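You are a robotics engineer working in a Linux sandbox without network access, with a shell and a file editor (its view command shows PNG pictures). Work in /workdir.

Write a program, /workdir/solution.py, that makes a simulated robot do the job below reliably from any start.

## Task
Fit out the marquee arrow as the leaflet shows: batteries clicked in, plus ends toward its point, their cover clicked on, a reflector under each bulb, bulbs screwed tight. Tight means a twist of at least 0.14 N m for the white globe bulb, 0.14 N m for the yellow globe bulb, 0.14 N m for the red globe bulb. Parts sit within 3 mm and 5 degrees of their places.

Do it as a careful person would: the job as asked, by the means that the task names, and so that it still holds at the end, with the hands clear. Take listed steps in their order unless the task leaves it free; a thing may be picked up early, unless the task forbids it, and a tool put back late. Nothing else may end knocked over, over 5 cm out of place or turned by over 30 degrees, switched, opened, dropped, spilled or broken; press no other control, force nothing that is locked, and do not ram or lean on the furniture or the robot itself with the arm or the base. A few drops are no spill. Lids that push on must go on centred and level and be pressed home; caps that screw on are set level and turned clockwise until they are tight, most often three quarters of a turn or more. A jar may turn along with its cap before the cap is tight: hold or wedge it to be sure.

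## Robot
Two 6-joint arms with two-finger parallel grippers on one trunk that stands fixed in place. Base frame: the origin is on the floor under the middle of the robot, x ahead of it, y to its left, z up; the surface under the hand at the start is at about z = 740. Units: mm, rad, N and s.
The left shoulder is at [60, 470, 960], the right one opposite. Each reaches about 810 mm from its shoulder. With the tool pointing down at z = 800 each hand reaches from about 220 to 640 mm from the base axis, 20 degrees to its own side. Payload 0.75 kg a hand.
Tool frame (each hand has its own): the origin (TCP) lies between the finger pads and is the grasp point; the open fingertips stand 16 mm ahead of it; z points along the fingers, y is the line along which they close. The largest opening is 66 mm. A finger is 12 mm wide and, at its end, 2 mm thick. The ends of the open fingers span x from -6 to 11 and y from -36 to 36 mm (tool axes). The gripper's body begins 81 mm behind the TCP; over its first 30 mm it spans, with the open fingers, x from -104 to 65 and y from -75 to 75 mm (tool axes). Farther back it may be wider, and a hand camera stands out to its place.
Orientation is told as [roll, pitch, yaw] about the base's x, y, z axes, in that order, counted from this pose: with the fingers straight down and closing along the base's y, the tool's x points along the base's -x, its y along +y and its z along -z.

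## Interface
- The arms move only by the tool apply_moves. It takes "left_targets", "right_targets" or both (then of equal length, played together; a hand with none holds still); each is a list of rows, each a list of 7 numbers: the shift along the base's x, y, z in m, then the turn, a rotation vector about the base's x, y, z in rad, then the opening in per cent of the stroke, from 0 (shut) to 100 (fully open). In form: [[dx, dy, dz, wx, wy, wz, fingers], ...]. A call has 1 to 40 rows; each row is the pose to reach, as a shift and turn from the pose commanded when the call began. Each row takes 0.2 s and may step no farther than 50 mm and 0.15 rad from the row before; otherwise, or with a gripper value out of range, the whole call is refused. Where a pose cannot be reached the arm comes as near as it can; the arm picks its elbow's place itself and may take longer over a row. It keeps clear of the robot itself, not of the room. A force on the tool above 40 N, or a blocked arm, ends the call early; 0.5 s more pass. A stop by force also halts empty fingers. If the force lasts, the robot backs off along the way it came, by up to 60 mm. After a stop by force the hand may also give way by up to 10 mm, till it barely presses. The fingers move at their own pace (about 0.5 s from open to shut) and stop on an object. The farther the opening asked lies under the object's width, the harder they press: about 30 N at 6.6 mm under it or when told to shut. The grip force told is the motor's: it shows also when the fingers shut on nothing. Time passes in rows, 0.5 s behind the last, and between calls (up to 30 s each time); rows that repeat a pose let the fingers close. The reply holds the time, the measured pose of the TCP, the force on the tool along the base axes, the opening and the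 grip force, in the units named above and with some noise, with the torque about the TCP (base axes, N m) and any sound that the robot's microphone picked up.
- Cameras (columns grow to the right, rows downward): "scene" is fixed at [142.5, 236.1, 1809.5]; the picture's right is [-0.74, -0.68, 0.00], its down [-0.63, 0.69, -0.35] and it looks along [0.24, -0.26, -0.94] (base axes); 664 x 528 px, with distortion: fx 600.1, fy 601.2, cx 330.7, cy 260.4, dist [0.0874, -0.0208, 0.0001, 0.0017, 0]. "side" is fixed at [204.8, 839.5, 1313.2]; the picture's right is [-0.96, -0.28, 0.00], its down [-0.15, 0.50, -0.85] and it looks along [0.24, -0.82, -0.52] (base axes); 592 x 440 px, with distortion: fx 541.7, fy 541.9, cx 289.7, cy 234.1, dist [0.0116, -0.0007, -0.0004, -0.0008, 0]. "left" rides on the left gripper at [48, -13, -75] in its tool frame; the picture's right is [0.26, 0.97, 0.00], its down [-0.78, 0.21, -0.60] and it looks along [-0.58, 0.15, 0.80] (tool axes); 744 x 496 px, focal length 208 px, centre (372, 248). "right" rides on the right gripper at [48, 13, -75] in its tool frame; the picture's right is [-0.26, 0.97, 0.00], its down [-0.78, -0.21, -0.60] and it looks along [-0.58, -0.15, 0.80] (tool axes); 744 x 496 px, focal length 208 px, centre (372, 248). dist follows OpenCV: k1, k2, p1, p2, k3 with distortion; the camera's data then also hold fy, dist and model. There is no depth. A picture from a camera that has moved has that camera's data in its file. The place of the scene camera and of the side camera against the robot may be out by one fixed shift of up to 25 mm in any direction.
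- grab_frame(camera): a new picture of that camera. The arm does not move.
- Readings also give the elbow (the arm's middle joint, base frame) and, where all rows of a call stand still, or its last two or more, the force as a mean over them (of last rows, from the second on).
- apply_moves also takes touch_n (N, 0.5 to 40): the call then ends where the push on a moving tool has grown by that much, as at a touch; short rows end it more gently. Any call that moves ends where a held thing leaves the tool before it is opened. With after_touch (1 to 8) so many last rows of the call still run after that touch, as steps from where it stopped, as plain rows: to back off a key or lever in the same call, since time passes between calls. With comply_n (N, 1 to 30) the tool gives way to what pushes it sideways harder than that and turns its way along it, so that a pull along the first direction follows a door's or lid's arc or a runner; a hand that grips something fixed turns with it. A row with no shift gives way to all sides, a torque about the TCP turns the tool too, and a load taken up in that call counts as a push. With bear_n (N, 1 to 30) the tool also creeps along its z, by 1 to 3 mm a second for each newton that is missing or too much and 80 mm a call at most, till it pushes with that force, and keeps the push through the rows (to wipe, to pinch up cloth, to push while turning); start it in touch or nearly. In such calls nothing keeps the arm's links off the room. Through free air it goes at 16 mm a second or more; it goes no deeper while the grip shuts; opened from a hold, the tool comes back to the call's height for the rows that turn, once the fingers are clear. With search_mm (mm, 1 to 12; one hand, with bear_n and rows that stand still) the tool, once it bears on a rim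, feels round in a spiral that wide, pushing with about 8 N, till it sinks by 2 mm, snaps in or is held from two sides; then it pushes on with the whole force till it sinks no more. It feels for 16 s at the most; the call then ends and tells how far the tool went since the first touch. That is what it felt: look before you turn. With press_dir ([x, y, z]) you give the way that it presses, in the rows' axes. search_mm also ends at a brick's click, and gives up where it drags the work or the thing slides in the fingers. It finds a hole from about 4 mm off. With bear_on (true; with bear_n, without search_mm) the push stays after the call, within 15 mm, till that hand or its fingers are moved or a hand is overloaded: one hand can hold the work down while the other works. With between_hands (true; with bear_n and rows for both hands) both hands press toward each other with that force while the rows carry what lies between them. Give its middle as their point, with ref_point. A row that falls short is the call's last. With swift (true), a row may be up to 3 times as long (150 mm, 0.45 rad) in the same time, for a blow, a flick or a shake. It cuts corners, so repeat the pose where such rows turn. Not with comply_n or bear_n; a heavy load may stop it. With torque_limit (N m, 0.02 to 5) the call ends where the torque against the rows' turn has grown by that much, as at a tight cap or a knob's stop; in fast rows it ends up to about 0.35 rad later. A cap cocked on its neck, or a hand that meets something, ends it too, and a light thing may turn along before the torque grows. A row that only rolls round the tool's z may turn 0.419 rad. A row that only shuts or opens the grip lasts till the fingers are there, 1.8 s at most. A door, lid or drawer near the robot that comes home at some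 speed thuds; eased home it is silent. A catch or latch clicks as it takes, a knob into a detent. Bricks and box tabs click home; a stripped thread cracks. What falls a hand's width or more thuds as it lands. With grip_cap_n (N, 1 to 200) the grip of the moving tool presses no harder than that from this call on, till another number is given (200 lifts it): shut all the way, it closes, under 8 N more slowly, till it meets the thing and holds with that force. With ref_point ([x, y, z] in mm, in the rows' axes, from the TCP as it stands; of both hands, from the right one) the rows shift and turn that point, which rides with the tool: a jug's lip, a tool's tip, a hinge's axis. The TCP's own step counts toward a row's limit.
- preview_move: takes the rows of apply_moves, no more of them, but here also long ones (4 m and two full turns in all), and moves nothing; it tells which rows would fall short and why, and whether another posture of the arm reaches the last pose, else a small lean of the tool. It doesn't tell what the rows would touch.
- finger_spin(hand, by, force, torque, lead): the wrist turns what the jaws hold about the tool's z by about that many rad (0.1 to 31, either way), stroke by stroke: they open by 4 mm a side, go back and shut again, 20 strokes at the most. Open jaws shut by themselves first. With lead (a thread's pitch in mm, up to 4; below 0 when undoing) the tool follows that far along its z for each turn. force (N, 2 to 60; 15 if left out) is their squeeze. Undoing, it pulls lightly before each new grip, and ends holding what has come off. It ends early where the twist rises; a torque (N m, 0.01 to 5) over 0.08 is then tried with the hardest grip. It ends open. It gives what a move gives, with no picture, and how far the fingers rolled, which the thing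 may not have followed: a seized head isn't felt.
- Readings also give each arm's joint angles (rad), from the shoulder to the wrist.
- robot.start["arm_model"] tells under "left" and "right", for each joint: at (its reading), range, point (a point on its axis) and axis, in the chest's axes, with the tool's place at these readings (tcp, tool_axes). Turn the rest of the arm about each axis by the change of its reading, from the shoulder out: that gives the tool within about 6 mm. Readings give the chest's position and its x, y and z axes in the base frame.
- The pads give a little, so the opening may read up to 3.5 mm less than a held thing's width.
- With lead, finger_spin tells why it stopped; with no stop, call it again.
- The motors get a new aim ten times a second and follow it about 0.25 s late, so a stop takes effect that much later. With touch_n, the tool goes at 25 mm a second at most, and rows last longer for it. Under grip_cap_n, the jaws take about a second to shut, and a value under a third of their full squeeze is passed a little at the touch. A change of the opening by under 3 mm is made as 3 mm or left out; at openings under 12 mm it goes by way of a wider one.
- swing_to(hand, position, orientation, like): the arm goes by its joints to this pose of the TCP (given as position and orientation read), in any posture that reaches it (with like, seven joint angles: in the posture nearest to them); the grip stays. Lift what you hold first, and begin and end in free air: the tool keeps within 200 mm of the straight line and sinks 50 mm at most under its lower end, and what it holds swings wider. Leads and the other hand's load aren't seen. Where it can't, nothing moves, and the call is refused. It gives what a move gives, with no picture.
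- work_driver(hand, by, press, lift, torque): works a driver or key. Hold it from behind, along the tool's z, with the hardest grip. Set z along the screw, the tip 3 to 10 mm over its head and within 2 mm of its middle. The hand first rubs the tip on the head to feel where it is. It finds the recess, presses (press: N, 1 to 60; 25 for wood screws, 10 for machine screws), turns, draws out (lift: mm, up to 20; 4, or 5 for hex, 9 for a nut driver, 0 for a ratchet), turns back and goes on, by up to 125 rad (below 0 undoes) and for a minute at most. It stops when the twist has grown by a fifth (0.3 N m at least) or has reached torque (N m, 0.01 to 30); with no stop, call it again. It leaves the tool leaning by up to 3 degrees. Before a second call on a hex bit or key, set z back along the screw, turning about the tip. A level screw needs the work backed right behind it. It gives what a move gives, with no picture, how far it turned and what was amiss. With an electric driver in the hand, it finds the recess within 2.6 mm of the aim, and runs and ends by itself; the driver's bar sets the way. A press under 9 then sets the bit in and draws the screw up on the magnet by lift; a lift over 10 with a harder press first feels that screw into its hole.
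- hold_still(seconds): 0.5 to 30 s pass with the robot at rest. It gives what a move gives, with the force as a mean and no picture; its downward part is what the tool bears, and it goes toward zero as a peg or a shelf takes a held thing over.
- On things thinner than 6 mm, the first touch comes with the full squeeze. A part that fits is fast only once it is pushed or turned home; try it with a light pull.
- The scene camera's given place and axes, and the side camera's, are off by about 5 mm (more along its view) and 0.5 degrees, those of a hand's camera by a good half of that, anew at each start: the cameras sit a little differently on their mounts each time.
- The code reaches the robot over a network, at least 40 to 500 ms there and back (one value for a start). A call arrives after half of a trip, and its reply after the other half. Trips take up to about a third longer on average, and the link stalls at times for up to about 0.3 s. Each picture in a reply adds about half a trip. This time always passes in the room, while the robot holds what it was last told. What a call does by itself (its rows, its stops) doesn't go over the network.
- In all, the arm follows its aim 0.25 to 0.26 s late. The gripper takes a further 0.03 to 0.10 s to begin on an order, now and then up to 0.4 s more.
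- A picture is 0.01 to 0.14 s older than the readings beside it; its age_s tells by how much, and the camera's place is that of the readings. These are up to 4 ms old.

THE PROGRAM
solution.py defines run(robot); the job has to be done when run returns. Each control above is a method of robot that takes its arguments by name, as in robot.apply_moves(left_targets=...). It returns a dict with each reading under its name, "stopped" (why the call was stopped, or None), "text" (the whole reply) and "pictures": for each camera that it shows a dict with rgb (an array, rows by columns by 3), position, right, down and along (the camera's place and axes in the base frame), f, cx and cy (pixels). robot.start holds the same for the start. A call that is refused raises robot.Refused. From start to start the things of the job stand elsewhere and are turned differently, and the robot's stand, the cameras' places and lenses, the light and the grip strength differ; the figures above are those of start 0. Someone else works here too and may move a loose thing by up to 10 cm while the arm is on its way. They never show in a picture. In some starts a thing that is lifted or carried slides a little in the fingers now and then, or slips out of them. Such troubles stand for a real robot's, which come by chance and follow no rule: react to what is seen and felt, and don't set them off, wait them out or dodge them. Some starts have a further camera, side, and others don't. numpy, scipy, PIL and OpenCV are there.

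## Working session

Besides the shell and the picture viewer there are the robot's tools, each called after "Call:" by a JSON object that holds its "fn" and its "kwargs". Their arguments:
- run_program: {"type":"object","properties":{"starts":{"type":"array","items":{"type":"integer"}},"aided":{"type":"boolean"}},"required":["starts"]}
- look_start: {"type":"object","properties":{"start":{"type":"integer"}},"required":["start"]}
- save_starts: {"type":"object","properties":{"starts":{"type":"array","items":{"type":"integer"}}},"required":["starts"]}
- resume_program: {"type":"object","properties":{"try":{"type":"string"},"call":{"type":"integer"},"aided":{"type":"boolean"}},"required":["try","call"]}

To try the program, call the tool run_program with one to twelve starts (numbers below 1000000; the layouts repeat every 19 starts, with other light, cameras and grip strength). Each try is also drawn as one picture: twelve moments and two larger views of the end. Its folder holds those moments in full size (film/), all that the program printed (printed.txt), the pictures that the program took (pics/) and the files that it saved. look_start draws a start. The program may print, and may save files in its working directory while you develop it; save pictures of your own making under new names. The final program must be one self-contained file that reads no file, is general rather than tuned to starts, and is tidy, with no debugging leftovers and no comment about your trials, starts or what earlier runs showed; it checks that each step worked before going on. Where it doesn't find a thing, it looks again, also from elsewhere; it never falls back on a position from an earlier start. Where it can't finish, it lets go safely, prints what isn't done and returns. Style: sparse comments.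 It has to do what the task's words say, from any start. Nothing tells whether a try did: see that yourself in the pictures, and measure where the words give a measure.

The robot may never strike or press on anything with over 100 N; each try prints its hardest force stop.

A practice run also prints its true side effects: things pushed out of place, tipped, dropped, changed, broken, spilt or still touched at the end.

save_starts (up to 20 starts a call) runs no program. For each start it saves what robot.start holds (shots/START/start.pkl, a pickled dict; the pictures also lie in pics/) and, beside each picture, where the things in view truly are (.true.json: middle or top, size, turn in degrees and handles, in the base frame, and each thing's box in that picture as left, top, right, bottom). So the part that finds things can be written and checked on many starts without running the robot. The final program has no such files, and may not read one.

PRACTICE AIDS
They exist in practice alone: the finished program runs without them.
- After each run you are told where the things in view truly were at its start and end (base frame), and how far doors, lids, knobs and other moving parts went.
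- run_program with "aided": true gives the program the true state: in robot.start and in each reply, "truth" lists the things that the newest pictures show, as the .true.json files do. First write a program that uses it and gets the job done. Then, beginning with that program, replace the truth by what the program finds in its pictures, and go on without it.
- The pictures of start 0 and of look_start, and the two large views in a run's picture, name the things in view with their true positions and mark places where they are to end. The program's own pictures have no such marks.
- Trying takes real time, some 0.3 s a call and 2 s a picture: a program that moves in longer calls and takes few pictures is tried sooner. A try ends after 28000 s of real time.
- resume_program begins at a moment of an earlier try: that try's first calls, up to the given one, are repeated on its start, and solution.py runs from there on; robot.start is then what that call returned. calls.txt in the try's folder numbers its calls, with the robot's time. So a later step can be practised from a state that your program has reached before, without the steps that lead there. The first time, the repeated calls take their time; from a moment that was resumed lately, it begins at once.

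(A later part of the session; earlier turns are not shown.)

```bash
cd /workdir && cat src/g_hand.py
```

```text
# ---------------------------------------------------------------- handling

# point: the part's point that lies on the pads, at pad. rest: the height of its origin on the ground.
# Heights over its seat: at rim a part that misses is caught; it is lowered toward aim; below through it has entered.
Kind = namedtuple('Kind', 'model point pad width squeeze rest rim aim through turns')
KINDS = {'battery': Kind(battery_model, vec(0, 0, 0), vec(3, 0, 12), 14, 200, 7, 14, 7, 11.2, [0]),
         'cover': Kind(cover_model, vec(0, 0, 15), vec(3, 0, 12), 10, 200, 0, 7, 4, 6.2, [0, math.pi]),
         'reflector': Kind(reflector_model, vec(0, 0, 16), vec(2.5, 0, 8), 48, 12, 0, 18.5, 13, 15.5, ROUND)}
KINDS.update(dict.fromkeys(BULBS, Kind(bulb_model, vec(0, 0, 0), vec(0, 0, 5), 40, 15, 18.5, 11.8, 7.9, 10.4, -ROUND)))
IN_RACK, LYING_TILT, MOST_SLANT = RACK_TOP + 25, math.radians(69), 0.68
NO_FORCE = np.zeros(3)
ORIENTATIONS = [pointing([0, 0, 0], yaw, lean).R @ rot([roll, 0, 0]) for yaw in np.radians(np.arange(0, 360, 15))
                for lean in (0, 0.15, -0.15, 0.3, -0.3, 0.45, -0.45, 0.58, -0.58, 0.68, -0.68, 0.8, -0.8, 0.92, -0.92) for roll in (0, 0.3, -0.3)]
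WALL_GRIPS = [Pose(point - WALL / 2 * out + 9 * UP, R).shifted(R @ vec(-3, 0, -16) + 5 * abs(lean) * UP)
              for a, b, along, out in walls() for way in (1, -1) for lean in (0, 0.3, -0.3, 0.5, -0.5)
              for R in [pointing(a, heading(way * along), lean).R]
              for point in np.linspace(a + 20 * along, b - 20 * along, int(norm(b - a) / 14))]


def slant(tool):
    return angle(tool.R[:, 2], -UP)


def central(grip):
    """Whether a wall grip is near enough to the arrow's middle to take most of its weight."""
    return norm((grip.p - WEIGHT_CENTRE)[:2]) < 75


def placements(held, seat):
    """Tool poses for a held part in a seat, for each turn of it that fits."""
    return [seat * Pose([0, 0, 0], rot_z(turn)) * held.pose.inv for turn in KINDS[held.kind].turns]


def best(options, complaint):
    """The thing of least cost among (cost, thing) pairs."""
    if not options:
        raise Trouble(complaint)
    return min(options, key=lambda option: option[0])[1]


class Hand(Arm):
    """An arm that handles the parts on a bench. What it holds has its pose in the tool frame."""

    bench = None

    def park(self):
        goal = pointing([270, 560 * self.side, 1000], 0.2 * self.side)
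        if norm(self.tool.p - goal.p) > 40:
            self.travel(goal)

    def travel(self, goal, opening=None):
        """Goes up, across and down to a pose, no higher than it has to."""
        start, level = self.tool, TABLE

        def raised(pose):
            return pose.shifted(UP * max(0, level - pose.p[2]))

        if self.bench:
            points = gripper_points(round(max(self.width, opening or 0)))
            if self.held:
                points = np.vstack([points, self.held.surface])
            poses = [start] + [self.chain.pose(q) for q in self.line(self.q, goal, 12.0)]
            room = headroom(widened(self.bench.heights(), 10), poses, points)
            level = max(pose.p[2] - gap for pose, gap in zip(poses, room)) + 8
        goals = [raised(start)] * int(level > start.p[2] + 2) + [raised(goal)] + [goal] * int(level > goal.p[2])
        self.move(*goals, opening=opening)

    def rate(self, poses, heights, opening):
        """For each pose a cost that grows as room gets scarce; infinite if it is blocked or out of reach."""
        costs = np.array([0.0 if self.reaches(pose, 3) else np.inf for pose in poses])
        usable = np.flatnonzero(costs == 0)
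        if len(usable):
            for margin, cost in ((2, np.inf), (5, 0.5), (9, 0.15)):
                room = headroom(widened(heights, margin), [poses[k] for k in usable], gripper_points(round(opening)))
                costs[usable[room < 0]] += cost
        for k in usable:
            costs[k] += 0.02 * abs(self.chain.joints(poses[k])[5]) + 0.01 * max(0, self.chain.span(poses[k]) - 570)
        return costs

    def see_arrow(self, view):
        """Corrects the arrow's pose from a picture."""
        view = view.past(self.held) if self.held else view
        bench, model, spread = self.bench, arrow_model(self.bench.filled), [6, 6, 1, 0.003, 0.003, 0.04]
        fit = Fit([view], model, bench.arrow, spread, (10, 6, 4, 3, 2))
        if fit.score < 0.55:
            P('arrow weak', fit.score, fit.count)  #D
            pivot = Pose(self.tool.p)
            guesses = [pivot * Pose([x, y, 0], rot_z(turn)) * pivot.inv * bench.arrow
                       for x, y in itertools.product((-9, 0, 9), repeat=2) for turn in (-0.08, 0, 0.08)]
            fits = [Fit([view], model, guess, spread, (18, 12, 8, 5, 3, 2)) for guess in guesses]
            fit = max([fit] + fits, key=lambda fit: fit.count)
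        P('arrow', fit.pose.minus(bench.arrow) * [1, 1, 1, 1e3, 1e3, 1e3], fit.score, fit.count)  #D
        if fit.score < 0.45 or fit.count < 30:
            raise Trouble('the arrow is not where it was')
        bench.arrow = flat(*state_of(fit.pose), ARROW_FOOT)
        return fit.pose

    def holds(self, name):
        return abs(self.width - KINDS[name].width + 1.7) < 3.5

    def see_held(self, view):
        """Corrects the held part's pose in the hand."""
        held, kind = self.held, KINDS[self.held.kind]
        if not self.holds(held.kind):
            raise Trouble(f'the {held.kind} is not between the fingers')
        point = held.pose(kind.point)
        turns = (0,) if held.kind in BULBS else (0, 0.12, -0.12, 0.25, -0.25, 0.4, -0.4)
        guesses = [Pose(point * [1, 0, 1], rot_y(turn)) * held.pose.shifted(-point) for turn in turns]
        views, spread = [view.within(self.tool)], [2, 0.5, 2, 0.04, 0.08, 0.04]
        fit = Fit(views, kind.model, guesses[0], spread, (5, 3, 2, 2))
        wider = locate(views, kind.model, guesses, disc(8)[:, [0, 2, 1]], spread)
        fit = wider if wider.count > 1.15 * fit.count + 2 else fit
        if held.kind in BULBS and axis_scores(views, fit.pose.p, fit.pose.R.T[2:])[0] < -3:
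            axis = AXES[np.argmax(axis_scores(views, fit.pose.p) + 4 * AXES @ fit.pose.R[:, 2])]
            fit = Fit(views, kind.model, Pose(fit.pose.p, turn_onto(UP, axis)), spread, (5, 3, 2, 2))
        P('held', fit.pose.p, fit.pose.R[:, 2], 'moved', fit.pose.minus(held.pose) * [1, 1, 1, 1e3, 1e3, 1e3], fit.score, fit.count)  #D
        if fit.score < 0.4:
            raise Trouble(f'the {held.kind} is not seen in the hand')
        held.pose = fit.pose
        if held.kind == 'battery':
            held.pose = Pose(fit.pose.p, framed(fit.pose.R[:, 2], UP))

    # Taking a part

    def inspect(self, part):
        """Finds a loose part's exact pose from above it."""
        kind, pose = KINDS[part.kind], part.pose
        guesses = [pose.nudged(vec(0, 0, rise, 0, 0, turn)) for rise in (0, 5, -5, 11, 17)
                   for turn in ((0,) if part.kind == 'reflector' else (0, 0.09, -0.09, 0.18, -0.18))]
        fit = locate([self.look()], kind.model, guesses, disc(12), [4, 4, 3, 0.03, 0.03, 0.08])
        P('inspect', part.kind, fit.pose.p, fit.pose.R[:, 2], 'from', fit.pose.p - pose.p, fit.score, fit.count, tb(part.kind, pose.p))  #D
        if fit.score < 0.5 or fit.count < 15:
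            raise Missing(part)
        part.pose = fit.pose
        if part.kind == 'battery':
            part.pose = Pose(fit.pose.p, framed(fit.pose.R[:, 2], -UP))

    def inspect_bulb(self, part):
        """Finds a bulb's globe and, from several sides unless it stands in the rack, its axis."""
        bench, views, centre, axis = self.bench, [], part.pose.p, np.zeros(3)
        ray = (centre - part.eye) / (centre - part.eye)[2]
        guesses = [Pose(centre + ray * (z - centre[2])) for z in TABLE + np.arange(18, 64, 6)]
        for _ in range(4):
            poses = [Pose(centre + 62 * UP - 5 * R[:, 2], R) for R in ORIENTATIONS]
            eyes = np.array([pose(self.mount.p) for pose in poses])
            costs = self.rate(poses, bench.heights(), STROKE) + [slant(pose) ** 2 for pose in poses]
            costs += 3 * np.maximum(0, unit(eyes - centre) @ axis - 0.2)
            if views:
                costs -= np.min([np.linalg.norm(eyes - view.pose.p, axis=1) for view in views], 0) / 70
            self.travel(best([option for option in zip(costs, poses) if option[0] < 9], 'a bulb is out of reach'), STROKE)
            view = self.look()
            fit = locate([view], globe_model, guesses, disc(6 if views else 12), [4, 4, 4, 0.01, 0.01, 0.01])
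            P('globe', fit.pose.p, 'from', fit.pose.p - centre, fit.score, fit.count, tb(part.kind, centre))  #D
            if fit.score < 0.5 or fit.count < 12:
                raise Missing(part)
            centre = centre if views else fit.pose.p
            view.pose = view.pose.shifted(centre - fit.pose.p)
            views.append(view)
            part.pose, ground = Pose(centre), bench.ground_at(centre)
            guesses = [Pose(centre + z * UP) for z in (0, 3, -3)]
            if ground == RACK_TOP and abs(centre[2] - IN_RACK) < 4:
                return
            scores = axis_scores(views, centre)
            axis, score = AXES[np.argmax(scores)], scores.max()
            P('axis', axis, math.degrees(angle(axis, UP)), score)  #D
            if views[1:] and (score > 5 * len(views) + 2 or (score > 9 and len(views) == 4)):
                guess = Pose(centre, turn_onto(UP, axis))
                part.pose = Fit(views, bulb_model, guess, [1, 1, 1, 0.08, 0.08, 0.08], (3, 2, 2)).pose
                return
            axis = axis * (score > 6)
        if centre[2] - ground < 28:
            raise Trouble('the base of a bulb is not seen')

    def grasps(self, part, depth=1.0):
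        """Costs and tool poses for gripping a loose part, with the fingertips reaching that share of their usual depth."""
        kind, axes = KINDS[part.kind], part.pose.R
        if part.kind in BULBS:
            turns = [R for R in ORIENTATIONS if abs(R[:, 1] @ axes[:, 2]) < 0.72]
        else:
            level = axes @ LYING.R.T if part.kind == 'battery' else axes
            turns = [level @ pointing(UP, yaw, lean).R for lean in (0, 0.15, -0.15, 0.3, -0.3, 0.45, -0.45)
                     for yaw in (ROUND[::2] if part.kind == 'reflector' else (0, math.pi))]
        pad = vec(*kind.pad[:2], FINGERTIP - depth * (FINGERTIP - kind.pad[2]))
        poses = [Pose(part.pose(kind.point) - R @ pad, R) for R in turns]
        costs = self.rate(poses, self.bench.heights(part), kind.width + 12)
        costs += [4 * max(0, abs(R[:, 1] @ axes[:, 2]) - 0.35) for R in turns]
        return [(cost + slant(pose) ** 2, pose) for cost, pose in zip(costs, poses) if cost < np.inf]

    def grasp_aside(self, part):
        """The best grasp for laying a part down elsewhere; a bulb that has its base up is to come down on its side."""
        options = [(cost + 3 * (1 - depth), tool) for depth in (1, 0.7, 0.4) for cost, tool in self.grasps(part, depth)]
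        if not options:
            raise Missing(part, 'cannot be gripped')
        if part.kind in BULBS:
            options = [(cost + 4 * max(0, angle(-part.pose.R[:, 2], tool.R[:, 2]) - 1.7), tool) for cost, tool in options]
        return best(options, None)

    def placings(self, held, seat, heights):
        """Costs and tool poses for a held part in a seat."""
        kind, poses = KINDS[held.kind], placements(held, seat)
        clear = UP * (kind.rim + 6) * (held.kind == 'battery')
        return self.rate([pose.shifted(clear) for pose in poses], heights, kind.width + 8), poses

    def grasp_for(self, part, seat):
        """The best grasp from which a part can go straight into its seat, or None."""
        heights, options = self.bench.heights(part), []
        for cost, tool in self.grasps(part):
            held = Part(part.kind, tool.inv * part.pose)
            if part.kind in BULBS:
                base = -held.pose.R[:, 2]
                if angle(base, UP) > MOST_SLANT or abs(base[1]) > 0.4 or (base[0] < 0.1 and angle(part.pose.R[:, 2], UP) > 0.1):
                    continue
                cost += 1.5 * angle(base, UP) ** 2 + 0.5 * abs(base[1])
            options.append((cost, tool, held))
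        found, holds = [], set()
        for cost, tool, held in sorted(options, key=lambda option: option[0]):
            if found and cost > min(total for total, _ in found):
                break
            hold = tuple((held.pose.R[:, 2] * 12).round())
            if hold in holds:
                continue
            holds.add(hold)
            if part.kind in BULBS:
                extra = 0 if len(self.stroke(held, seat, heights)) > 5 else np.inf
            else:
                extra = self.placings(held, seat, heights)[0].min()
            found += [(cost + extra, tool)] * bool(extra < np.inf)
        return best(found, None) if found else None

    def take(self, part, k):
        """Picks a part up; tells whether it is held so that it can go into seat k."""
        kind, seat = KINDS[part.kind], self.bench.arrow * self.bench.seat(part.kind, k)
        opening = kind.width + 14

        def choose():
            tool = self.grasp_for(part, seat)
            return tool or self.grasp_aside(part), tool is not None

        if part.kind in BULBS:
            self.inspect_bulb(part)
        else:
            self.travel(self.grasp_aside(part).shifted(40 * UP), STROKE)
            self.inspect(part)
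        if part.kind != 'cover' and part.near(seat, 6) and (part.kind in BULBS or angle(part.pose.R[:, 2], seat.R[:, 2]) < 0.1):
            self.bench.begun = part.kind, k
            raise Trouble(f'the {part.kind} is in its seat already')
        tool, direct = choose()
        P('grasp', tool.p, 'slant', slant(tool), 'axis in hand', tool.R.T @ part.pose.R[:, 2], direct)  #D
        self.travel(tool.shifted(40 * UP), opening)
        self.move(tool.shifted(8 * UP))
        fit = Fit([self.look()], kind.model, part.pose, [3, 3, 2, 0.02, 0.02, 0.02], (6, 4, 3, 2))
        P('near', fit.pose.p - part.pose.p, fit.score, fit.count)  #D
        if fit.score < 0.4:
            raise Missing(part)
        tool, part.pose = tool.shifted(fit.pose.p - part.pose.p), fit.pose
        self.move(tool, pace=12.0)
        self.settle(tool, 1.3, 6)
        P('settled', self.tool.minus(tool)[:3])  #D
        self.grip(0, kind.squeeze)
        P('gripped', self.width, self.reply[self.name + '_grasp_force'], self.tool.minus(tool)[:3])  #D
        self.bench.loose.remove(part)
        if not self.holds(part.kind):
            self.grip(opening)
            raise Trouble(f'the fingers missed the {part.kind}')
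        self.held = Part(part.kind, self.tool.inv * part.pose)
        self.move(self.tool.shifted(28 * UP))
        self.see_held(self.look())
        return direct

    # Putting it in or down

    def let_go(self, wider=8):
        opening, self.held = min(self.width + wider, STROKE), None
        self.relax()
< truncated lines 277-324 >
...     break
        tool, part = best(options, f'there is no room to put the {self.held.kind} down')
        P('put down', tool.p, slant(tool), (tool.R @ self.held.pose.R)[:, 2], len(options), min(cost for cost, _ in options))  #D
        self.travel(tool.shifted(20 * UP))
        self.move(tool, pace=12.0, force=NO_FORCE)
        self.let_go(14)
        self.move(self.tool.shifted(40 * UP))
        self.bench.loose.append(part)

    def placing(self, seat):
        """The tool's best pose for putting the held part in a seat."""
        heights = self.bench.heights()
        if self.held.kind in BULBS:
            options = [(0, pose) for pose in self.stroke(self.held, seat, heights)[:1]]
        else:
            options = [option for option in zip(*self.placings(self.held, seat, heights)) if option[0] < np.inf]
        if not options:
            raise Awkward(f'the {self.held.kind} cannot be put in as it is held')
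        return best(options, None)

    def approach(self, k, tool=None):
        """Brings the held part just over seat k; the seat's pose and the tool's pose for it, as pictures have them."""
        kind, local = KINDS[self.held.kind], self.bench.seat(self.held.kind, k)
        for _ in range(8):
            near, hold = tool is not None, self.held.pose.R[:, 2]
            if near:
                self.move(tool.shifted((kind.rim + 3) * UP), pace=15.0)
            else:
                tool = self.placing(self.bench.arrow * local)
                self.travel(tool.shifted((kind.rim + 14) * UP))
            view = self.look()
            self.see_held(view)
            seat = Pose(self.see_arrow(view)(local.p), self.bench.arrow.R @ local.R)
            tool = min(placements(self.held, seat), key=lambda pose: norm(pose.minus(tool)[3:]))
            if angle(hold, self.held.pose.R[:, 2]) > 0.12 or not self.reaches(tool, -5):
                self.move(self.tool.shifted(12 * UP))
                tool = None
            elif near:
                return seat, tool
        raise Awkward(f'the {self.held.kind} keeps sliding in the fingers')

    def entries(self, k):
        """Lowers the held part at seat k, again and again round the aim; yields whenever it gets past the rim."""
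        kind, tool = KINDS[self.held.kind], None
        for n in range(21):
            beside = rot_z(2.4 * n)[:, 0] * 0.55 * math.sqrt(max(0, n - 2))
            if n % 3 == 0 or not tool:
                seat, tool = self.approach(k, tool)
            else:
                self.move(tool.shifted(beside + (kind.rim + 2) * UP), pace=12.0)
            self.settle(tool.shifted(beside + (kind.rim + 2) * UP), 0.6, 3)
            self.move(tool.shifted(beside + kind.aim * UP), pace=4.0, force=NO_FORCE)
            P('peck', n, self.bench.arrow.R.T @ (self.tool(self.held.pose.p) - seat.p), self.force)  #D
            if self.over(seat) < kind.through:
                yield seat, tool.shifted(beside)
                self.move(self.tool.shifted((kind.rim + 10) * UP))
                tool = None
        raise Awkward(f'the {self.held.kind} does not go in')

    def over(self, seat):
        """The held part's height over its seat."""
        return (self.tool(self.held.pose.p) - seat.p)[2]

    def press(self, tool, most):
        """Presses down at a pose's place, harder and harder; tells whether something clicks home."""
        self.clicked = False
        for force in range(4, most + 1, 4):
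            if not self.clicked:
                self.bear(self.chain.joints(Pose([*tool.p[:2], self.tool.p[2]], tool.R)), -force * UP)
                P('press', force, self.tool.p - tool.p, self.force, self.clicked)  #D
        self.relax()
        return self.clicked

    def click_on(self, k):
        for _, tool in self.entries(k):
            if self.press(tool, 32):
                return self.let_go(6)

    def lay_in(self, k):
        """Lays the held battery level in its slot; a pinch is too weak to press it home for certain."""
        for seat, tool in self.entries(k):
            if self.press(tool, 8):
                return self.let_go(5)
            self.see_held(self.look())
            P('lying', angle(self.tool.R @ self.held.pose.R[:, 2], seat.R[:, 2]), self.over(seat))  #D
            if angle(self.tool.R @ self.held.pose.R[:, 2], seat.R[:, 2]) < 0.1 and self.over(seat) < 9:
                self.bench.begun = 'battery', k
                return self.let_go(5)

    def hover(self, name, k, opening):
        """Goes to just over the part in a seat, turning the hand as little as it can."""
        above = Part(name, (self.bench.arrow * self.bench.seat(name, k)).shifted(24 * UP))
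        options = [(cost + norm(pose.minus(self.tool)[3:]), pose) for cost, pose in self.grasps(above)]
        tool = best(options, f'the seat of the {name} is out of reach')
        self.travel(tool, opening)
        return tool

    def push_home(self, name, k):
        """Presses a battery that lies in its slot down with the fingertips until it clicks."""
        bench, kind = self.bench, KINDS[name]
        tool = self.hover(name, k, kind.width + 10)
        seat = self.see_arrow(self.look()) * bench.seat(name, k)
        self.grip(4)
        tool = tool.shifted(seat.p + kind.rest * UP - tool([kind.pad[0], 0, FINGERTIP]))
        self.settle(tool.shifted(9 * UP), 1.0)
        self.move(tool.shifted(4 * UP), pace=4.0, force=NO_FORCE)
        if not self.press(tool, 32) and (self.tool.p - tool.p)[2] > 1.2:
            bench.begun = None
            raise Trouble('the battery does not click in')

    def set_in(self, k):
        seat, _ = next(self.entries(k))
        self.move(self.tool.shifted((0.5 - self.over(seat)) * UP), pace=6.0, force=NO_FORCE)
        P('set', self.tool(self.held.pose.p) - seat.p, self.force)  #D
        if self.over(seat) > 4:
            raise Trouble('the reflector sticks on its socket')
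        self.bench.begun = 'reflector', k
        self.let_go()

    def check_seat(self, name, k):
        """Makes sure, by one of some pictures, that a reflector or a bulb sits in its place."""
        bench, model = self.bench, globe_model if name in BULBS else seated_reflector_model
        if norm(self.tool.p - bench.arrow(bench.seat(name, k).p)) > 60:
            self.hover(name, k, STROKE)
        for rise, turn in ((30, 0), (10, 0.6), (10, 0.6)):
            self.move(Pose(self.tool.p + rise * UP, self.tool.R @ rot_z(-turn * np.sign(self.q[5]))))
            view = self.look()
            seat = self.see_arrow(view) * bench.seat(name, k)
            fit = Fit([view], model, seat, [2, 2, 3, 0.06, 0.06, 0.06], (5, 3, 2, 2))
            P('seated', name, k, fit.pose.minus(seat) * [1, 1, 1, 1e3, 1e3, 1e3], fit.score, fit.count, tb(name, seat.p))  #D
            if fit.score > 0.36 and norm(fit.pose.p - seat.p) < 2.8 and angle(fit.pose.R[:, 2], UP) < 0.08:
                return
        bench.begun = bench.begun if name in BULBS else None
        raise Trouble(f'the {name} is not in its seat')

    # Screwing a bulb in

    def stroke(self, held, seat, heights):
        """The longest run of tool poses that turns a held bulb clockwise in its socket."""
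        costs, poses = self.placings(held, seat, heights)
        runs = [[]]
        for cost, pose in zip(np.tile(costs, 2), poses * 2):
            if cost == np.inf:
                runs.append([])
            else:
                runs[-1].append(pose)
        return max(runs, key=len)[:len(poses) - 3]

    def turn(self, push):
        """One clockwise stroke from where the tool is; tells whether a rising twist ended it."""
        step, start, heights = ROUND[1] / 1.25, self.tool, widened(self.bench.heights(), 2)
        axis, rows = Pose(start(self.held.pose.p)), [self.q]
        while len(rows) < 45:
            turned = step * len(rows)
            pose = axis * Pose(-UP * PITCH * turned / (2 * math.pi), rot_z(-turned)) * axis.inv * start
            q = self.chain.joints(pose)
            blocked = headroom(heights, [pose], gripper_points(KINDS[self.held.kind].width + 8))[0] < 0
            if blocked or not self.reaches(pose, -5) or np.abs(q - rows[-1]).max() > 0.5:
                break
            rows.append(q)
        if len(rows) < 2:
            raise Trouble('there is no room to turn the bulb')
        stopped = self.follow(rows[1:], force=-push * UP, torque_limit=0.2)
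        P('turn', len(rows) * step, self.q[5] - rows[0][5], self.tool(self.held.pose.p) - axis.p, self.force, self.torque, self.width)  #D
        if stopped and 'torque' not in stopped:
            raise Trouble(stopped)
        return bool(stopped)

    def regrip(self, name, k, squeeze):
        """Takes a bulb that stands in its socket from above, at a stroke's start; tells how high it stands."""
        bench, kind = self.bench, KINDS[name]
        run = self.stroke(Part(name, Pose(kind.pad, DOWNWARD)), bench.arrow * bench.seat(name, k), bench.heights())
        tool = best([(0, pose) for pose in run[:1]], 'the socket is out of reach').shifted(6 * UP)
        if slant(self.tool) > 0.04 or norm(self.tool.p - tool.p) > 9:
            self.move(self.tool.shifted(40 * UP))
            self.travel(tool.shifted(40 * UP), kind.width + 14)
            self.move(tool)
        else:
            self.follow([np.r_[self.q[:5], self.chain.joints(tool)[5]]])
        view = self.look()
        seat = self.see_arrow(view) * bench.seat(name, k)
        fit = locate([view], globe_model, [seat.shifted(z * UP) for z in range(0, 13, 2)], disc(2), [2, 2, 2, 0.01, 0.01, 0.01])
        P('regrip', fit.pose.p - seat.p, fit.score, fit.count, tb(name, seat.p))  #D
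        if fit.score < 0.5:
            bench.begun = None
            raise Trouble('the bulb is not in its socket')
        centre = vec(*seat.p[:2], fit.pose.p[2])
        self.settle(tool.shifted(centre - tool(kind.pad)), 0.8, 3)
        self.grip(0, squeeze)
        self.held = Part(name, self.tool.inv * Pose(centre))
        return centre[2] - seat.p[2]

    def start_thread(self, k):
        next(self.entries(k))
        self.bench.begun = self.held.kind, k
        try:
            self.turn(3.5)
        finally:
            self.let_go(16)

    def screw_home(self, name, k):
        """Turns a bulb that stands in its socket, stroke by stroke, until it is down and tight."""
        squeeze, idle = KINDS[name].squeeze, [0.1]
        for _ in range(9):
            height, start = self.regrip(name, k, squeeze), self.q[5]
            try:
                resists = self.turn(3.0 if height > THREAD - 1 else 0.5) or self.torque[2] > 0.22
                height -= (self.q[5] - start) * PITCH / (2 * math.pi)
                if not resists:
                    idle.append(self.torque[2])
                elif height < 2 and self.tighten(np.median(idle)):
                    return
                squeeze += 4 * (height < -1 and squeeze < 25)
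            finally:
                self.let_go(16)
        raise Trouble('the bulb does not get tight')

    def tighten(self, idle):
        """Twists on until the fingers slide or the torque is far over what the wrist needs by itself."""
        twists = [self.torque[2] - idle]
        while twists[-1] < 0.29 and len(twists) < 12 and self.aim[5] < self.chain.limits[5, 1] - 0.03:
            self.send([self.aim + vec(0, 0, 0, 0, 0, 0.012)] * 2)
            twists.append(self.torque[2] - idle)
        P('tighten', np.array(twists), idle, self.q[5])  #D
        return np.mean(twists[-3:] if twists[-1] < 0.29 else twists[-1]) > 0.23

    # Sliding the arrow

    def pull(self, arrows):
        """The best grip on a wall for sliding the arrow through these poses: merit, grip and the poses it serves."""
        bench, points = self.bench, gripper_points(14)
        loads = [drag_load(before, after) for before, after in zip(arrows, arrows[1:])]
        grips = [grip for grip in WALL_GRIPS if self.reaches(arrows[0] * grip, 6)]
        if not grips:
            return 0, None, []
        costs = self.rate([arrows[0] * grip for grip in grips], bench.heights(walls=False), 14)
        around, options = widened(bench.heights(arrow=False), 4), [(0, None, [])]
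        for cost, grip in zip(costs, grips):
            tools, levers = [arrows[0] * grip], []
            for arrow, (force, moment) in zip(arrows[1:] if cost < np.inf else [], loads):
                lever = 0 if central(grip) else abs(moment - np.cross(grip.p, force)[2])
                tool = arrow * grip
                if (np.maximum(np.array(levers + [lever]) - 60, 0).sum() > 120 or not self.reaches(tool, 6)
                        or abs(self.chain.joints(tool)[5] - self.chain.joints(tools[-1])[5]) > 1):
                    break
                tools.append(tool)
                levers.append(lever)
            if levers:
                count = int(np.argmin(np.r_[headroom(around, tools[1:], points) > 0, False]))
                merit = count / (1 + np.mean(levers) / 200 + 0.3 * cost + 0.3 * slant(grip))
                options.append((merit, grip, arrows[1:count + 1]))
        return max(options, key=lambda option: option[0])

    def raise_by(self, rise):
        """Lifts a load by about so many mm; tells the force that it takes."""
        start = self.tool
        for weight in (6, 8, 9.5, 11):
            self.move(start.shifted(rise * UP), pace=6.0, force=weight * UP)
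            P('raise', weight, (self.tool.p - start.p)[2], self.force)  #D
            if (self.tool.p - start.p)[2] > rise / 3:
                break
        return weight

    def slide(self, grip, arrows):
        """Pinches a wall and slides the arrow through the poses; near its middle, the wall is raised a little."""
        bench = self.bench
        self.travel((bench.arrow * grip).shifted(30 * UP), 30)
        self.see_arrow(self.look())
        tool = bench.arrow * grip
        self.move(tool.shifted(15 * UP), opening=14)
        self.move(tool, pace=12.0)
        self.settle(tool, 1.5)
        self.grip(0)
        P('pinch', self.width, self.tool.minus(tool)[:3], tb('arrow'))  #D
        if not 0.3 < self.width < 6:
            self.grip(14)
            raise Trouble('the fingers missed the wall')
        grip = bench.arrow.inv * self.tool
        rise, weight, drag = (7, self.raise_by(7), 1.2) if central(grip) else (0, -1.5, 3.5)
        rows = [self.chain.joints(arrow * grip.shifted(rise * UP), 3.0) for arrow in arrows]
        forces = [drag * after.R @ drag_load(before, after)[0] + weight * UP for before, after in zip([bench.arrow] + arrows, arrows)]
        stopped = self.follow(rows, force=forces)
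        P('slid', weight, self.tool.minus(arrows[-1] * grip), self.force, self.torque, self.width)  #D
        bench.arrow = flat(*state_of(self.tool * grip.inv), ARROW_FOOT)
        if rise:
            self.move(bench.arrow * grip, pace=4.0, force=NO_FORCE)
        self.let_go(12)
        self.move(self.tool.shifted(45 * UP))
        if stopped:
            raise Trouble(stopped)
```

```bash
cd /workdir && sed -n 272,328p src/g_hand.py && cat src/h_job.py
```

```text
    # Putting it in or down

    def let_go(self, wider=8):
        opening, self.held = min(self.width + wider, STROKE), None
        self.relax()
        for _ in range(3):
            self.grip(opening)
            if self.width > opening - 2:
                return
        raise Trouble('the fingers do not open')

    def layings(self):
        """Tool poses that lay the held part on free ground, the handiest first; and how it then lies."""
        bench, held, kind = self.bench, self.held, KINDS[self.held.kind]
        heights = bench.heights()
        free = (widened(heights, 44) + widened(-heights, 44) < 1) & (bench.inside > 40) & (heights < TRAY_FLOOR + 0.5)
        room = np.minimum(cv2.distanceTransform(np.uint8(heights < TRAY_RIM + 1), cv2.DIST_L2, 5) * PIXEL, 70)
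        tolls = np.linalg.norm(GRID - self.tool.p[:2], axis=-1) - 60 * (heights - TABLE) - 12 * room + np.where(free, 0, np.inf)
        resting = LYING_TILT if held.kind in BULBS else math.pi / 2 * (held.kind == 'battery')
        surface, fingers = held.surface, gripper_points(kind.width + 12)
        turns = []
        for R in ORIENTATIONS:
            low = (surface @ R[2]).min()
            fall = max(0, low + 1.5 - (fingers @ R[2] - MARGIN * np.linalg.norm(fingers, axis=1)).min())
            turns.append((2 * abs(angle(R @ held.pose.R[:, 2], UP) - resting) + fall / 10, R, low - fall))
        least = min(turn[0] for turn in turns)
        turns = [turn for turn in turns if turn[0] < least + 0.4]
        while tolls.min() < np.inf:
            spot = GRID[np.unravel_index(np.argmin(tolls), tolls.shape)]
            tolls[np.linalg.norm(GRID - spot, axis=-1) < 50] = np.inf
            poses = [Pose([*(spot - R[:2] @ held.pose.p), bench.ground_at(spot) - low], R) for _, R, low in turns]
            costs = self.rate(poses, heights, kind.width + 12) + [turn[0] + slant(pose) ** 2 for turn, pose in zip(turns, poses)]
            ways = set()
            for k in np.argsort(costs)[:np.isfinite(costs).sum()]:
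                pose = poses[k] * held.pose
                way = heading(pose.R[:, 2]) * (resting > 0)
                if round(way / 0.5) not in ways:
                    ways.add(round(way / 0.5))
                    pose = Pose(pose.p, rot_z(way) @ rot_y(resting)) if held.kind in BULBS else pose
                    yield poses[k], Part(held.kind, pose, pose.p + UP)

    def put_down(self, seat=None):
        """Lays the held part down, if it can so that it can be taken for its seat even should it roll a little."""
        options = []
        for tool, part in itertools.islice(self.layings(), 40 if seat else 1):
            base, good = Pose(part.pose([0, 0, -BULB_LENGTH])), 0
            for roll in (0, 0.2, -0.2) if seat else ():
                if not self.grasp_for(Part(part.kind, base * Pose([0, 0, 0], rot_z(roll)) * base.inv * part.pose), seat):
                    break
                good += 1
            options.append((-good, (tool, part)))
            if good == 3:
                break
        tool, part = best(options, f'there is no room to put the {self.held.kind} down')
        P('put down', tool.p, slant(tool), (tool.R @ self.held.pose.R)[:, 2], len(options), min(cost for cost, _ in options))  #D
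        self.travel(tool.shifted(20 * UP))
        self.move(tool, pace=12.0, force=NO_FORCE)


# ----------------------------------------------------------------- the job

STEPS = ([('battery', k) for k in range(3)] + [('cover', 0)] + [('reflector', k) for k in range(5)]
         + [(BULBS[k], k) for k in range(4, -1, -1)])
# Views of the arrow for calibration: place on the arrow, height, yaw, lean and roll.
CALIBRATION_VIEWS = [(0, 0, 900, 0, 0.3, 0), (60, -30, 865, 0.9, 0.1, 0.15), (-70, 20, 855, -0.9, 0.15, -0.15),
                     (0, 40, 845, 0.3, 0.55, 0.2), (40, 0, 845, -0.5, 0.4, -0.3), (-30, -30, 835, 0, 0, 0)]
GREY_RING = np.vstack([segment(a + 22 * out, b + 22 * out, out, 12, None)[0] for a, b, _, out in walls()])


class Job:
    def __init__(self, robot):
        self.robot, self.bench, self.scene_pose = robot, None, None
        self.steps, self.refuted = STEPS, []
        self.hands = [Hand(robot, name) for name in ('left', 'right')]

    @property
    def remaining(self):
        return [step for step in self.steps if not self.bench or step not in self.bench.fitted]

    def scene(self):
        view = View(self.robot.grab_frame(camera='scene')['pictures']['scene'])
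        view.pose = self.scene_pose or view.pose
        return view

    def park(self, but=None):
        for hand in self.hands:
            if hand is not but:
                hand.park()

    # Getting to know the table

    def calibrate(self, hand, calibration):
        shoulder, good = hand.chain.base.p, 0
        for k, (u, v, z, yaw, lean, roll) in enumerate(CALIBRATION_VIEWS):
            point = lifted(calibration.arrow(calibration.x)([u, v, 0])[:2], z)
            out = unit((point - shoulder) * [1, 1, 0])
            tool = Pose(point, rot(out * roll) @ pointing(point, heading(out) + yaw, lean).R)
            while hand.chain.span(tool) > hand.SPAN - 5:
                tool = tool.shifted(-10 * out)
            hand.move(tool)
            view = hand.look()
            if k < 3:
                calibration.add_fingers(view)
            good += calibration.add_arrow(view)
        hand.move(hand.tool.shifted(80 * UP))
        hand.park()
        P('calibrated', hand.name, good, len(calibration.fingers))  #D
        return good >= 4

    def set_up(self):
        self.park()
        for _ in range(4):
            before = find_arrow(self.scene())
            if not before:
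                continue
            calibration = Calibration(self.hands, before.pose)
            if not all(self.calibrate(hand, calibration) for hand in self.hands):
                continue
            view = self.scene()
            after = find_arrow(view)
            if after and np.abs(view.project(after.pose(RIM)) - view.project(before.pose(RIM))).max() < 1.5:
                break
        else:
            raise Trouble('the arrow is not found')
        arrow = calibration.arrow(calibration.x)
        self.scene_pose = view.pose = arrow * after.pose.inv * view.pose
        survey = Survey(view, arrow(GREY_RING))
        trays = {name: survey.tray(name) for name in TRAYS}
        if not all(trays.values()):
            raise Trouble('the trays are not found')
        self.bench = Bench(arrow, trays, survey.clutter())
        for hand in self.hands:
            hand.bench = self.bench
        P('arrow', state_of(arrow), tb('arrow'))  #D
        self.list_parts(survey)

    def survey(self, view):
        bench = self.bench
        return Survey(view, lifted(GRID[(widened(bench.heights(), 10) == TABLE) & (bench.inside > -40)], TABLE))

    def sighted(self, survey, name):
        """Parts of a kind in a picture, set on the ground that lies under them."""
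        bench, eye = self.bench, survey.view.pose.p
        for score, pose in survey.things(name):
            def on_ray(z):
                return pose.p + (pose.p - eye) * (z - pose.p[2]) / (pose.p - eye)[2]

            ground = bench.ground_at(pose.p)
            if name in BULBS:
                racked = bench.ground_at(on_ray(IN_RACK)) == RACK_TOP
                pose = Pose(on_ray(IN_RACK if racked else min(ground, RACK_TOP) + KINDS[name].rest))
            else:
                ground = ground if ground != TRAY_RIM else TRAY_FLOOR
                pose = Pose([*on_ray(ground + 9)[:2], ground + KINDS[name].rest], pose.R @ (LYING.R if name == 'battery' else np.eye(3)))
            if ground <= RACK_TOP and sample(bench.inside, cells([pose.p]))[0] > -170:
                model = globe_model if name in BULBS else KINDS[name].model
                outline = Fit([survey.view], model, pose, [3, 3, 0.5, 0.01, 0.01, 0.08], (3, 2, 2)).score
                misses = sum(part.kind == name and part.near(pose, 20) for part in self.refuted)
                yield Part(name, pose, eye, 0.6 * score + 0.4 * outline - 0.15 * misses)

    def list_parts(self, survey, keep=False):
        """Notes the likeliest places of the parts that are still to be fitted."""
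        bench = self.bench
        busy = bool(bench.begun) or any(hand.held for hand in self.hands)
        wanted = [name for name, _ in self.remaining[busy:]]
        seats = list(bench.filled) + [('cover', 0)] * ('battery' in wanted)
        seated = [Part(name, bench.arrow * bench.seat(name, k)) for name, k in seats]
        found = bench.loose * keep + [part for name in set(wanted) for part in self.sighted(survey, name)]
        bench.loose = []
        for part in sorted(found, key=lambda part: -part.score):
            alike = [other for other in seated if other.kind == part.kind or (other.kind, part.kind) == ('reflector', 'white')]
            if (not any(part.near(other.pose, 14) for other in alike) and not any(part.near(other.pose, 28) for other in bench.loose)
                    and sum(other.kind == part.kind for other in bench.loose) < wanted.count(part.kind)):
                bench.loose.append(part)
                P('listed', part.kind, part.pose.p.round(), part.score, tb(part.kind, part.pose.p))  #D

    def look_again(self):
        """Finds the arrow and the loose parts anew in the scene camera's picture."""
        self.park()
        view = self.scene()
        self.find_arrow(view)
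        self.list_parts(self.survey(view))

    def find_arrow(self, view):
        fit = find_arrow(view, self.bench.filled, (8, 8, 0.3, 0.001, 0.001, 0.05))
        P('scene arrow', fit and (state_of(fit.pose), fit.score), 'had', state_of(self.bench.arrow), tb('arrow'))  #D
        if fit:
            self.bench.arrow = flat(*state_of(fit.pose), ARROW_FOOT)

    def search(self, name):
        """A loose part of a kind; if none is known, it is looked for from the scene camera and the hands."""
        bench = self.bench
        strips = [(hand, y * hand.side) for hand in self.hands[::-1 if name in BULBS else 1] for y in (330, 110, 550)]
        for look in [None, 'scene'] + strips:
            if look == 'scene':
                self.look_again()
            elif look:
                hand, y = look
                self.park(but=hand)
                hand.travel(pointing([430, y, 1030], -hand.side * math.pi / 2), None if hand.held else STROKE)
                self.list_parts(self.survey(hand.look()), keep=True)
            parts = [part for part in bench.loose if part.kind == name]
            likely = [(self.distance(self.hand_for(part), part) - 2000 * min(part.score, 0.68), part)
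                      for part in parts if part.score > 0.52]
            if likely:
                return best(likely, None)
        return best([(-part.score, part) for part in parts], f'no {name} is found')

    # The work

    @staticmethod
    def distance(hand, part):
        return norm((part.pose.p - hand.chain.base.p)[:2])

    def hand_for(self, part):
        usual = self.hands[part.kind not in ('battery', 'reflector')]
        return min(self.hands, key=lambda hand: (self.distance(hand, part) > 700, hand is not usual))

    def need(self, name, k, hand=None):
        """Which hand has to reach which point of the arrow, and from how far it can."""
        hand = hand or self.hands[name not in ('battery', 'reflector')]
        return hand, self.bench.seat(name, k).p, 645 if name == 'reflector' else 574

    def arrange(self, needs):
        """Slides the arrow until the first need is met or, with none, until it is back in its place."""
        bench = self.bench
        for _ in range(12):
            state = state_of(bench.arrow)
            if bench.serves(state, *needs[0][:2], needs[0][2] + 10) if needs else bench.at_home(state, 32):
                return
            routes = Routes(bench)
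            corners = routes.toward([bench.serves(routes.states, *need) for need in needs] + [bench.at_home(routes.states, 20)])
            way = [np.linspace(a, b, int(norm((b - a) * Routes.LEVER) / 9) + 2)[1:] for a, b in zip(corners, corners[1:])]
            arrows = [bench.arrow] + [flat(*state, ARROW_FOOT) for leg in way for state in leg]
            hand, (_, grip, served) = max(((hand, hand.pull(arrows)) for hand in self.hands), key=lambda o: o[1][0])
            P('route', np.array(corners).round(2).tolist(), hand.name, grip and (grip.p, slant(grip)), len(served), len(arrows) - 1)  #D
            if not served:
                break
            self.park(but=hand)
            hand.slide(grip, served)
            hand.park()
            self.find_arrow(self.scene())
        raise Trouble('the arrow cannot be slid where it is needed')

    def needs(self, hand=None):
        return [self.need(*self.remaining[0], hand)] + [self.need(*step) for step in self.remaining[1:]]

    def fetch(self, name, k):
        """The hand that holds a part for a seat, the right way round."""
        for _ in range(4):
            part = self.search(name)
            hand = self.hand_for(part)
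            self.arrange(self.needs(hand))
            self.park(but=hand)
            if hand.take(part, k):
                return hand
            hand.put_down(self.bench.arrow * self.bench.seat(name, k))
        raise Trouble(f'the {name} cannot be taken the right way round')

    def fit(self):
        bench, (name, k) = self.bench, self.remaining[0]
        if bench.begun:
            hand = self.need(name, k)[0]
            self.arrange(self.needs())
            self.park(but=hand)
        else:
            hand = next((hand for hand in self.hands if hand.held), None) or self.fetch(name, k)
            {'battery': hand.lay_in, 'cover': hand.click_on, 'reflector': hand.set_in}.get(name, hand.start_thread)(k)
        if bench.begun and name == 'battery':
            hand.push_home(name, k)
        elif bench.begun:
            if name in BULBS:
                hand.screw_home(name, k)
            hand.check_seat(name, k)
        bench.fitted.add((name, k))
        bench.begun, self.refuted = None, []

    def recover(self, lay_down):
        """Gets the hands clear after a step went wrong, and looks at the table again."""
        for hand in self.hands:
            if hand.held and not hand.holds(hand.held.kind):
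                hand.held = None
            if hand.tool.p[2] < 900:
                hand.move(hand.tool.shifted(30 * UP))
            if hand.held and lay_down:
                hand.put_down(self.bench.arrow * self.bench.seat(*self.remaining[0]))
        self.look_again()

    def insist(self, action, *arguments):
        last = None
        for attempt in range(9):
            try:
                if last:
                    self.recover(lay_down=isinstance(last, Awkward) or attempt % 2 == 0)
                return action(*arguments)
            except Trouble as trouble:
                print('Trying again:', trouble)
                P('TROUBLE', trouble)  #D
                checkpoint(self, 'trouble')  #D
                last = trouble
                if isinstance(trouble, Missing):
                    self.refuted.append(trouble.part)
                    if trouble.part.kind in BULBS and attempt > 1:
                        self.steps = sorted(self.steps, key=lambda step: step[0] == trouble.part.kind)
        raise last

    def work(self):
        if not self.bench:
            self.set_up()
        while self.remaining:
            checkpoint(self, self.remaining[0])  #D
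            self.insist(self.fit)
        checkpoint(self, 'home')  #D
        self.insist(self.arrange, [])

    def leave(self):
        for hand in self.hands:
            try:
                if hand.held:
                    hand.put_down()
                hand.park()
            except Trouble as trouble:
                print(f'The {hand.name} hand could not be cleared: {trouble}')


def run(robot):
    job = Job(robot)
    try:
        job.work()
    except Trouble as trouble:
        print(f'Not finished ({trouble}). Not done:', ', '.join(f'{name} {k + 1}' for name, k in job.remaining) or 'the arrow is not back in its place')
    job.leave()
```

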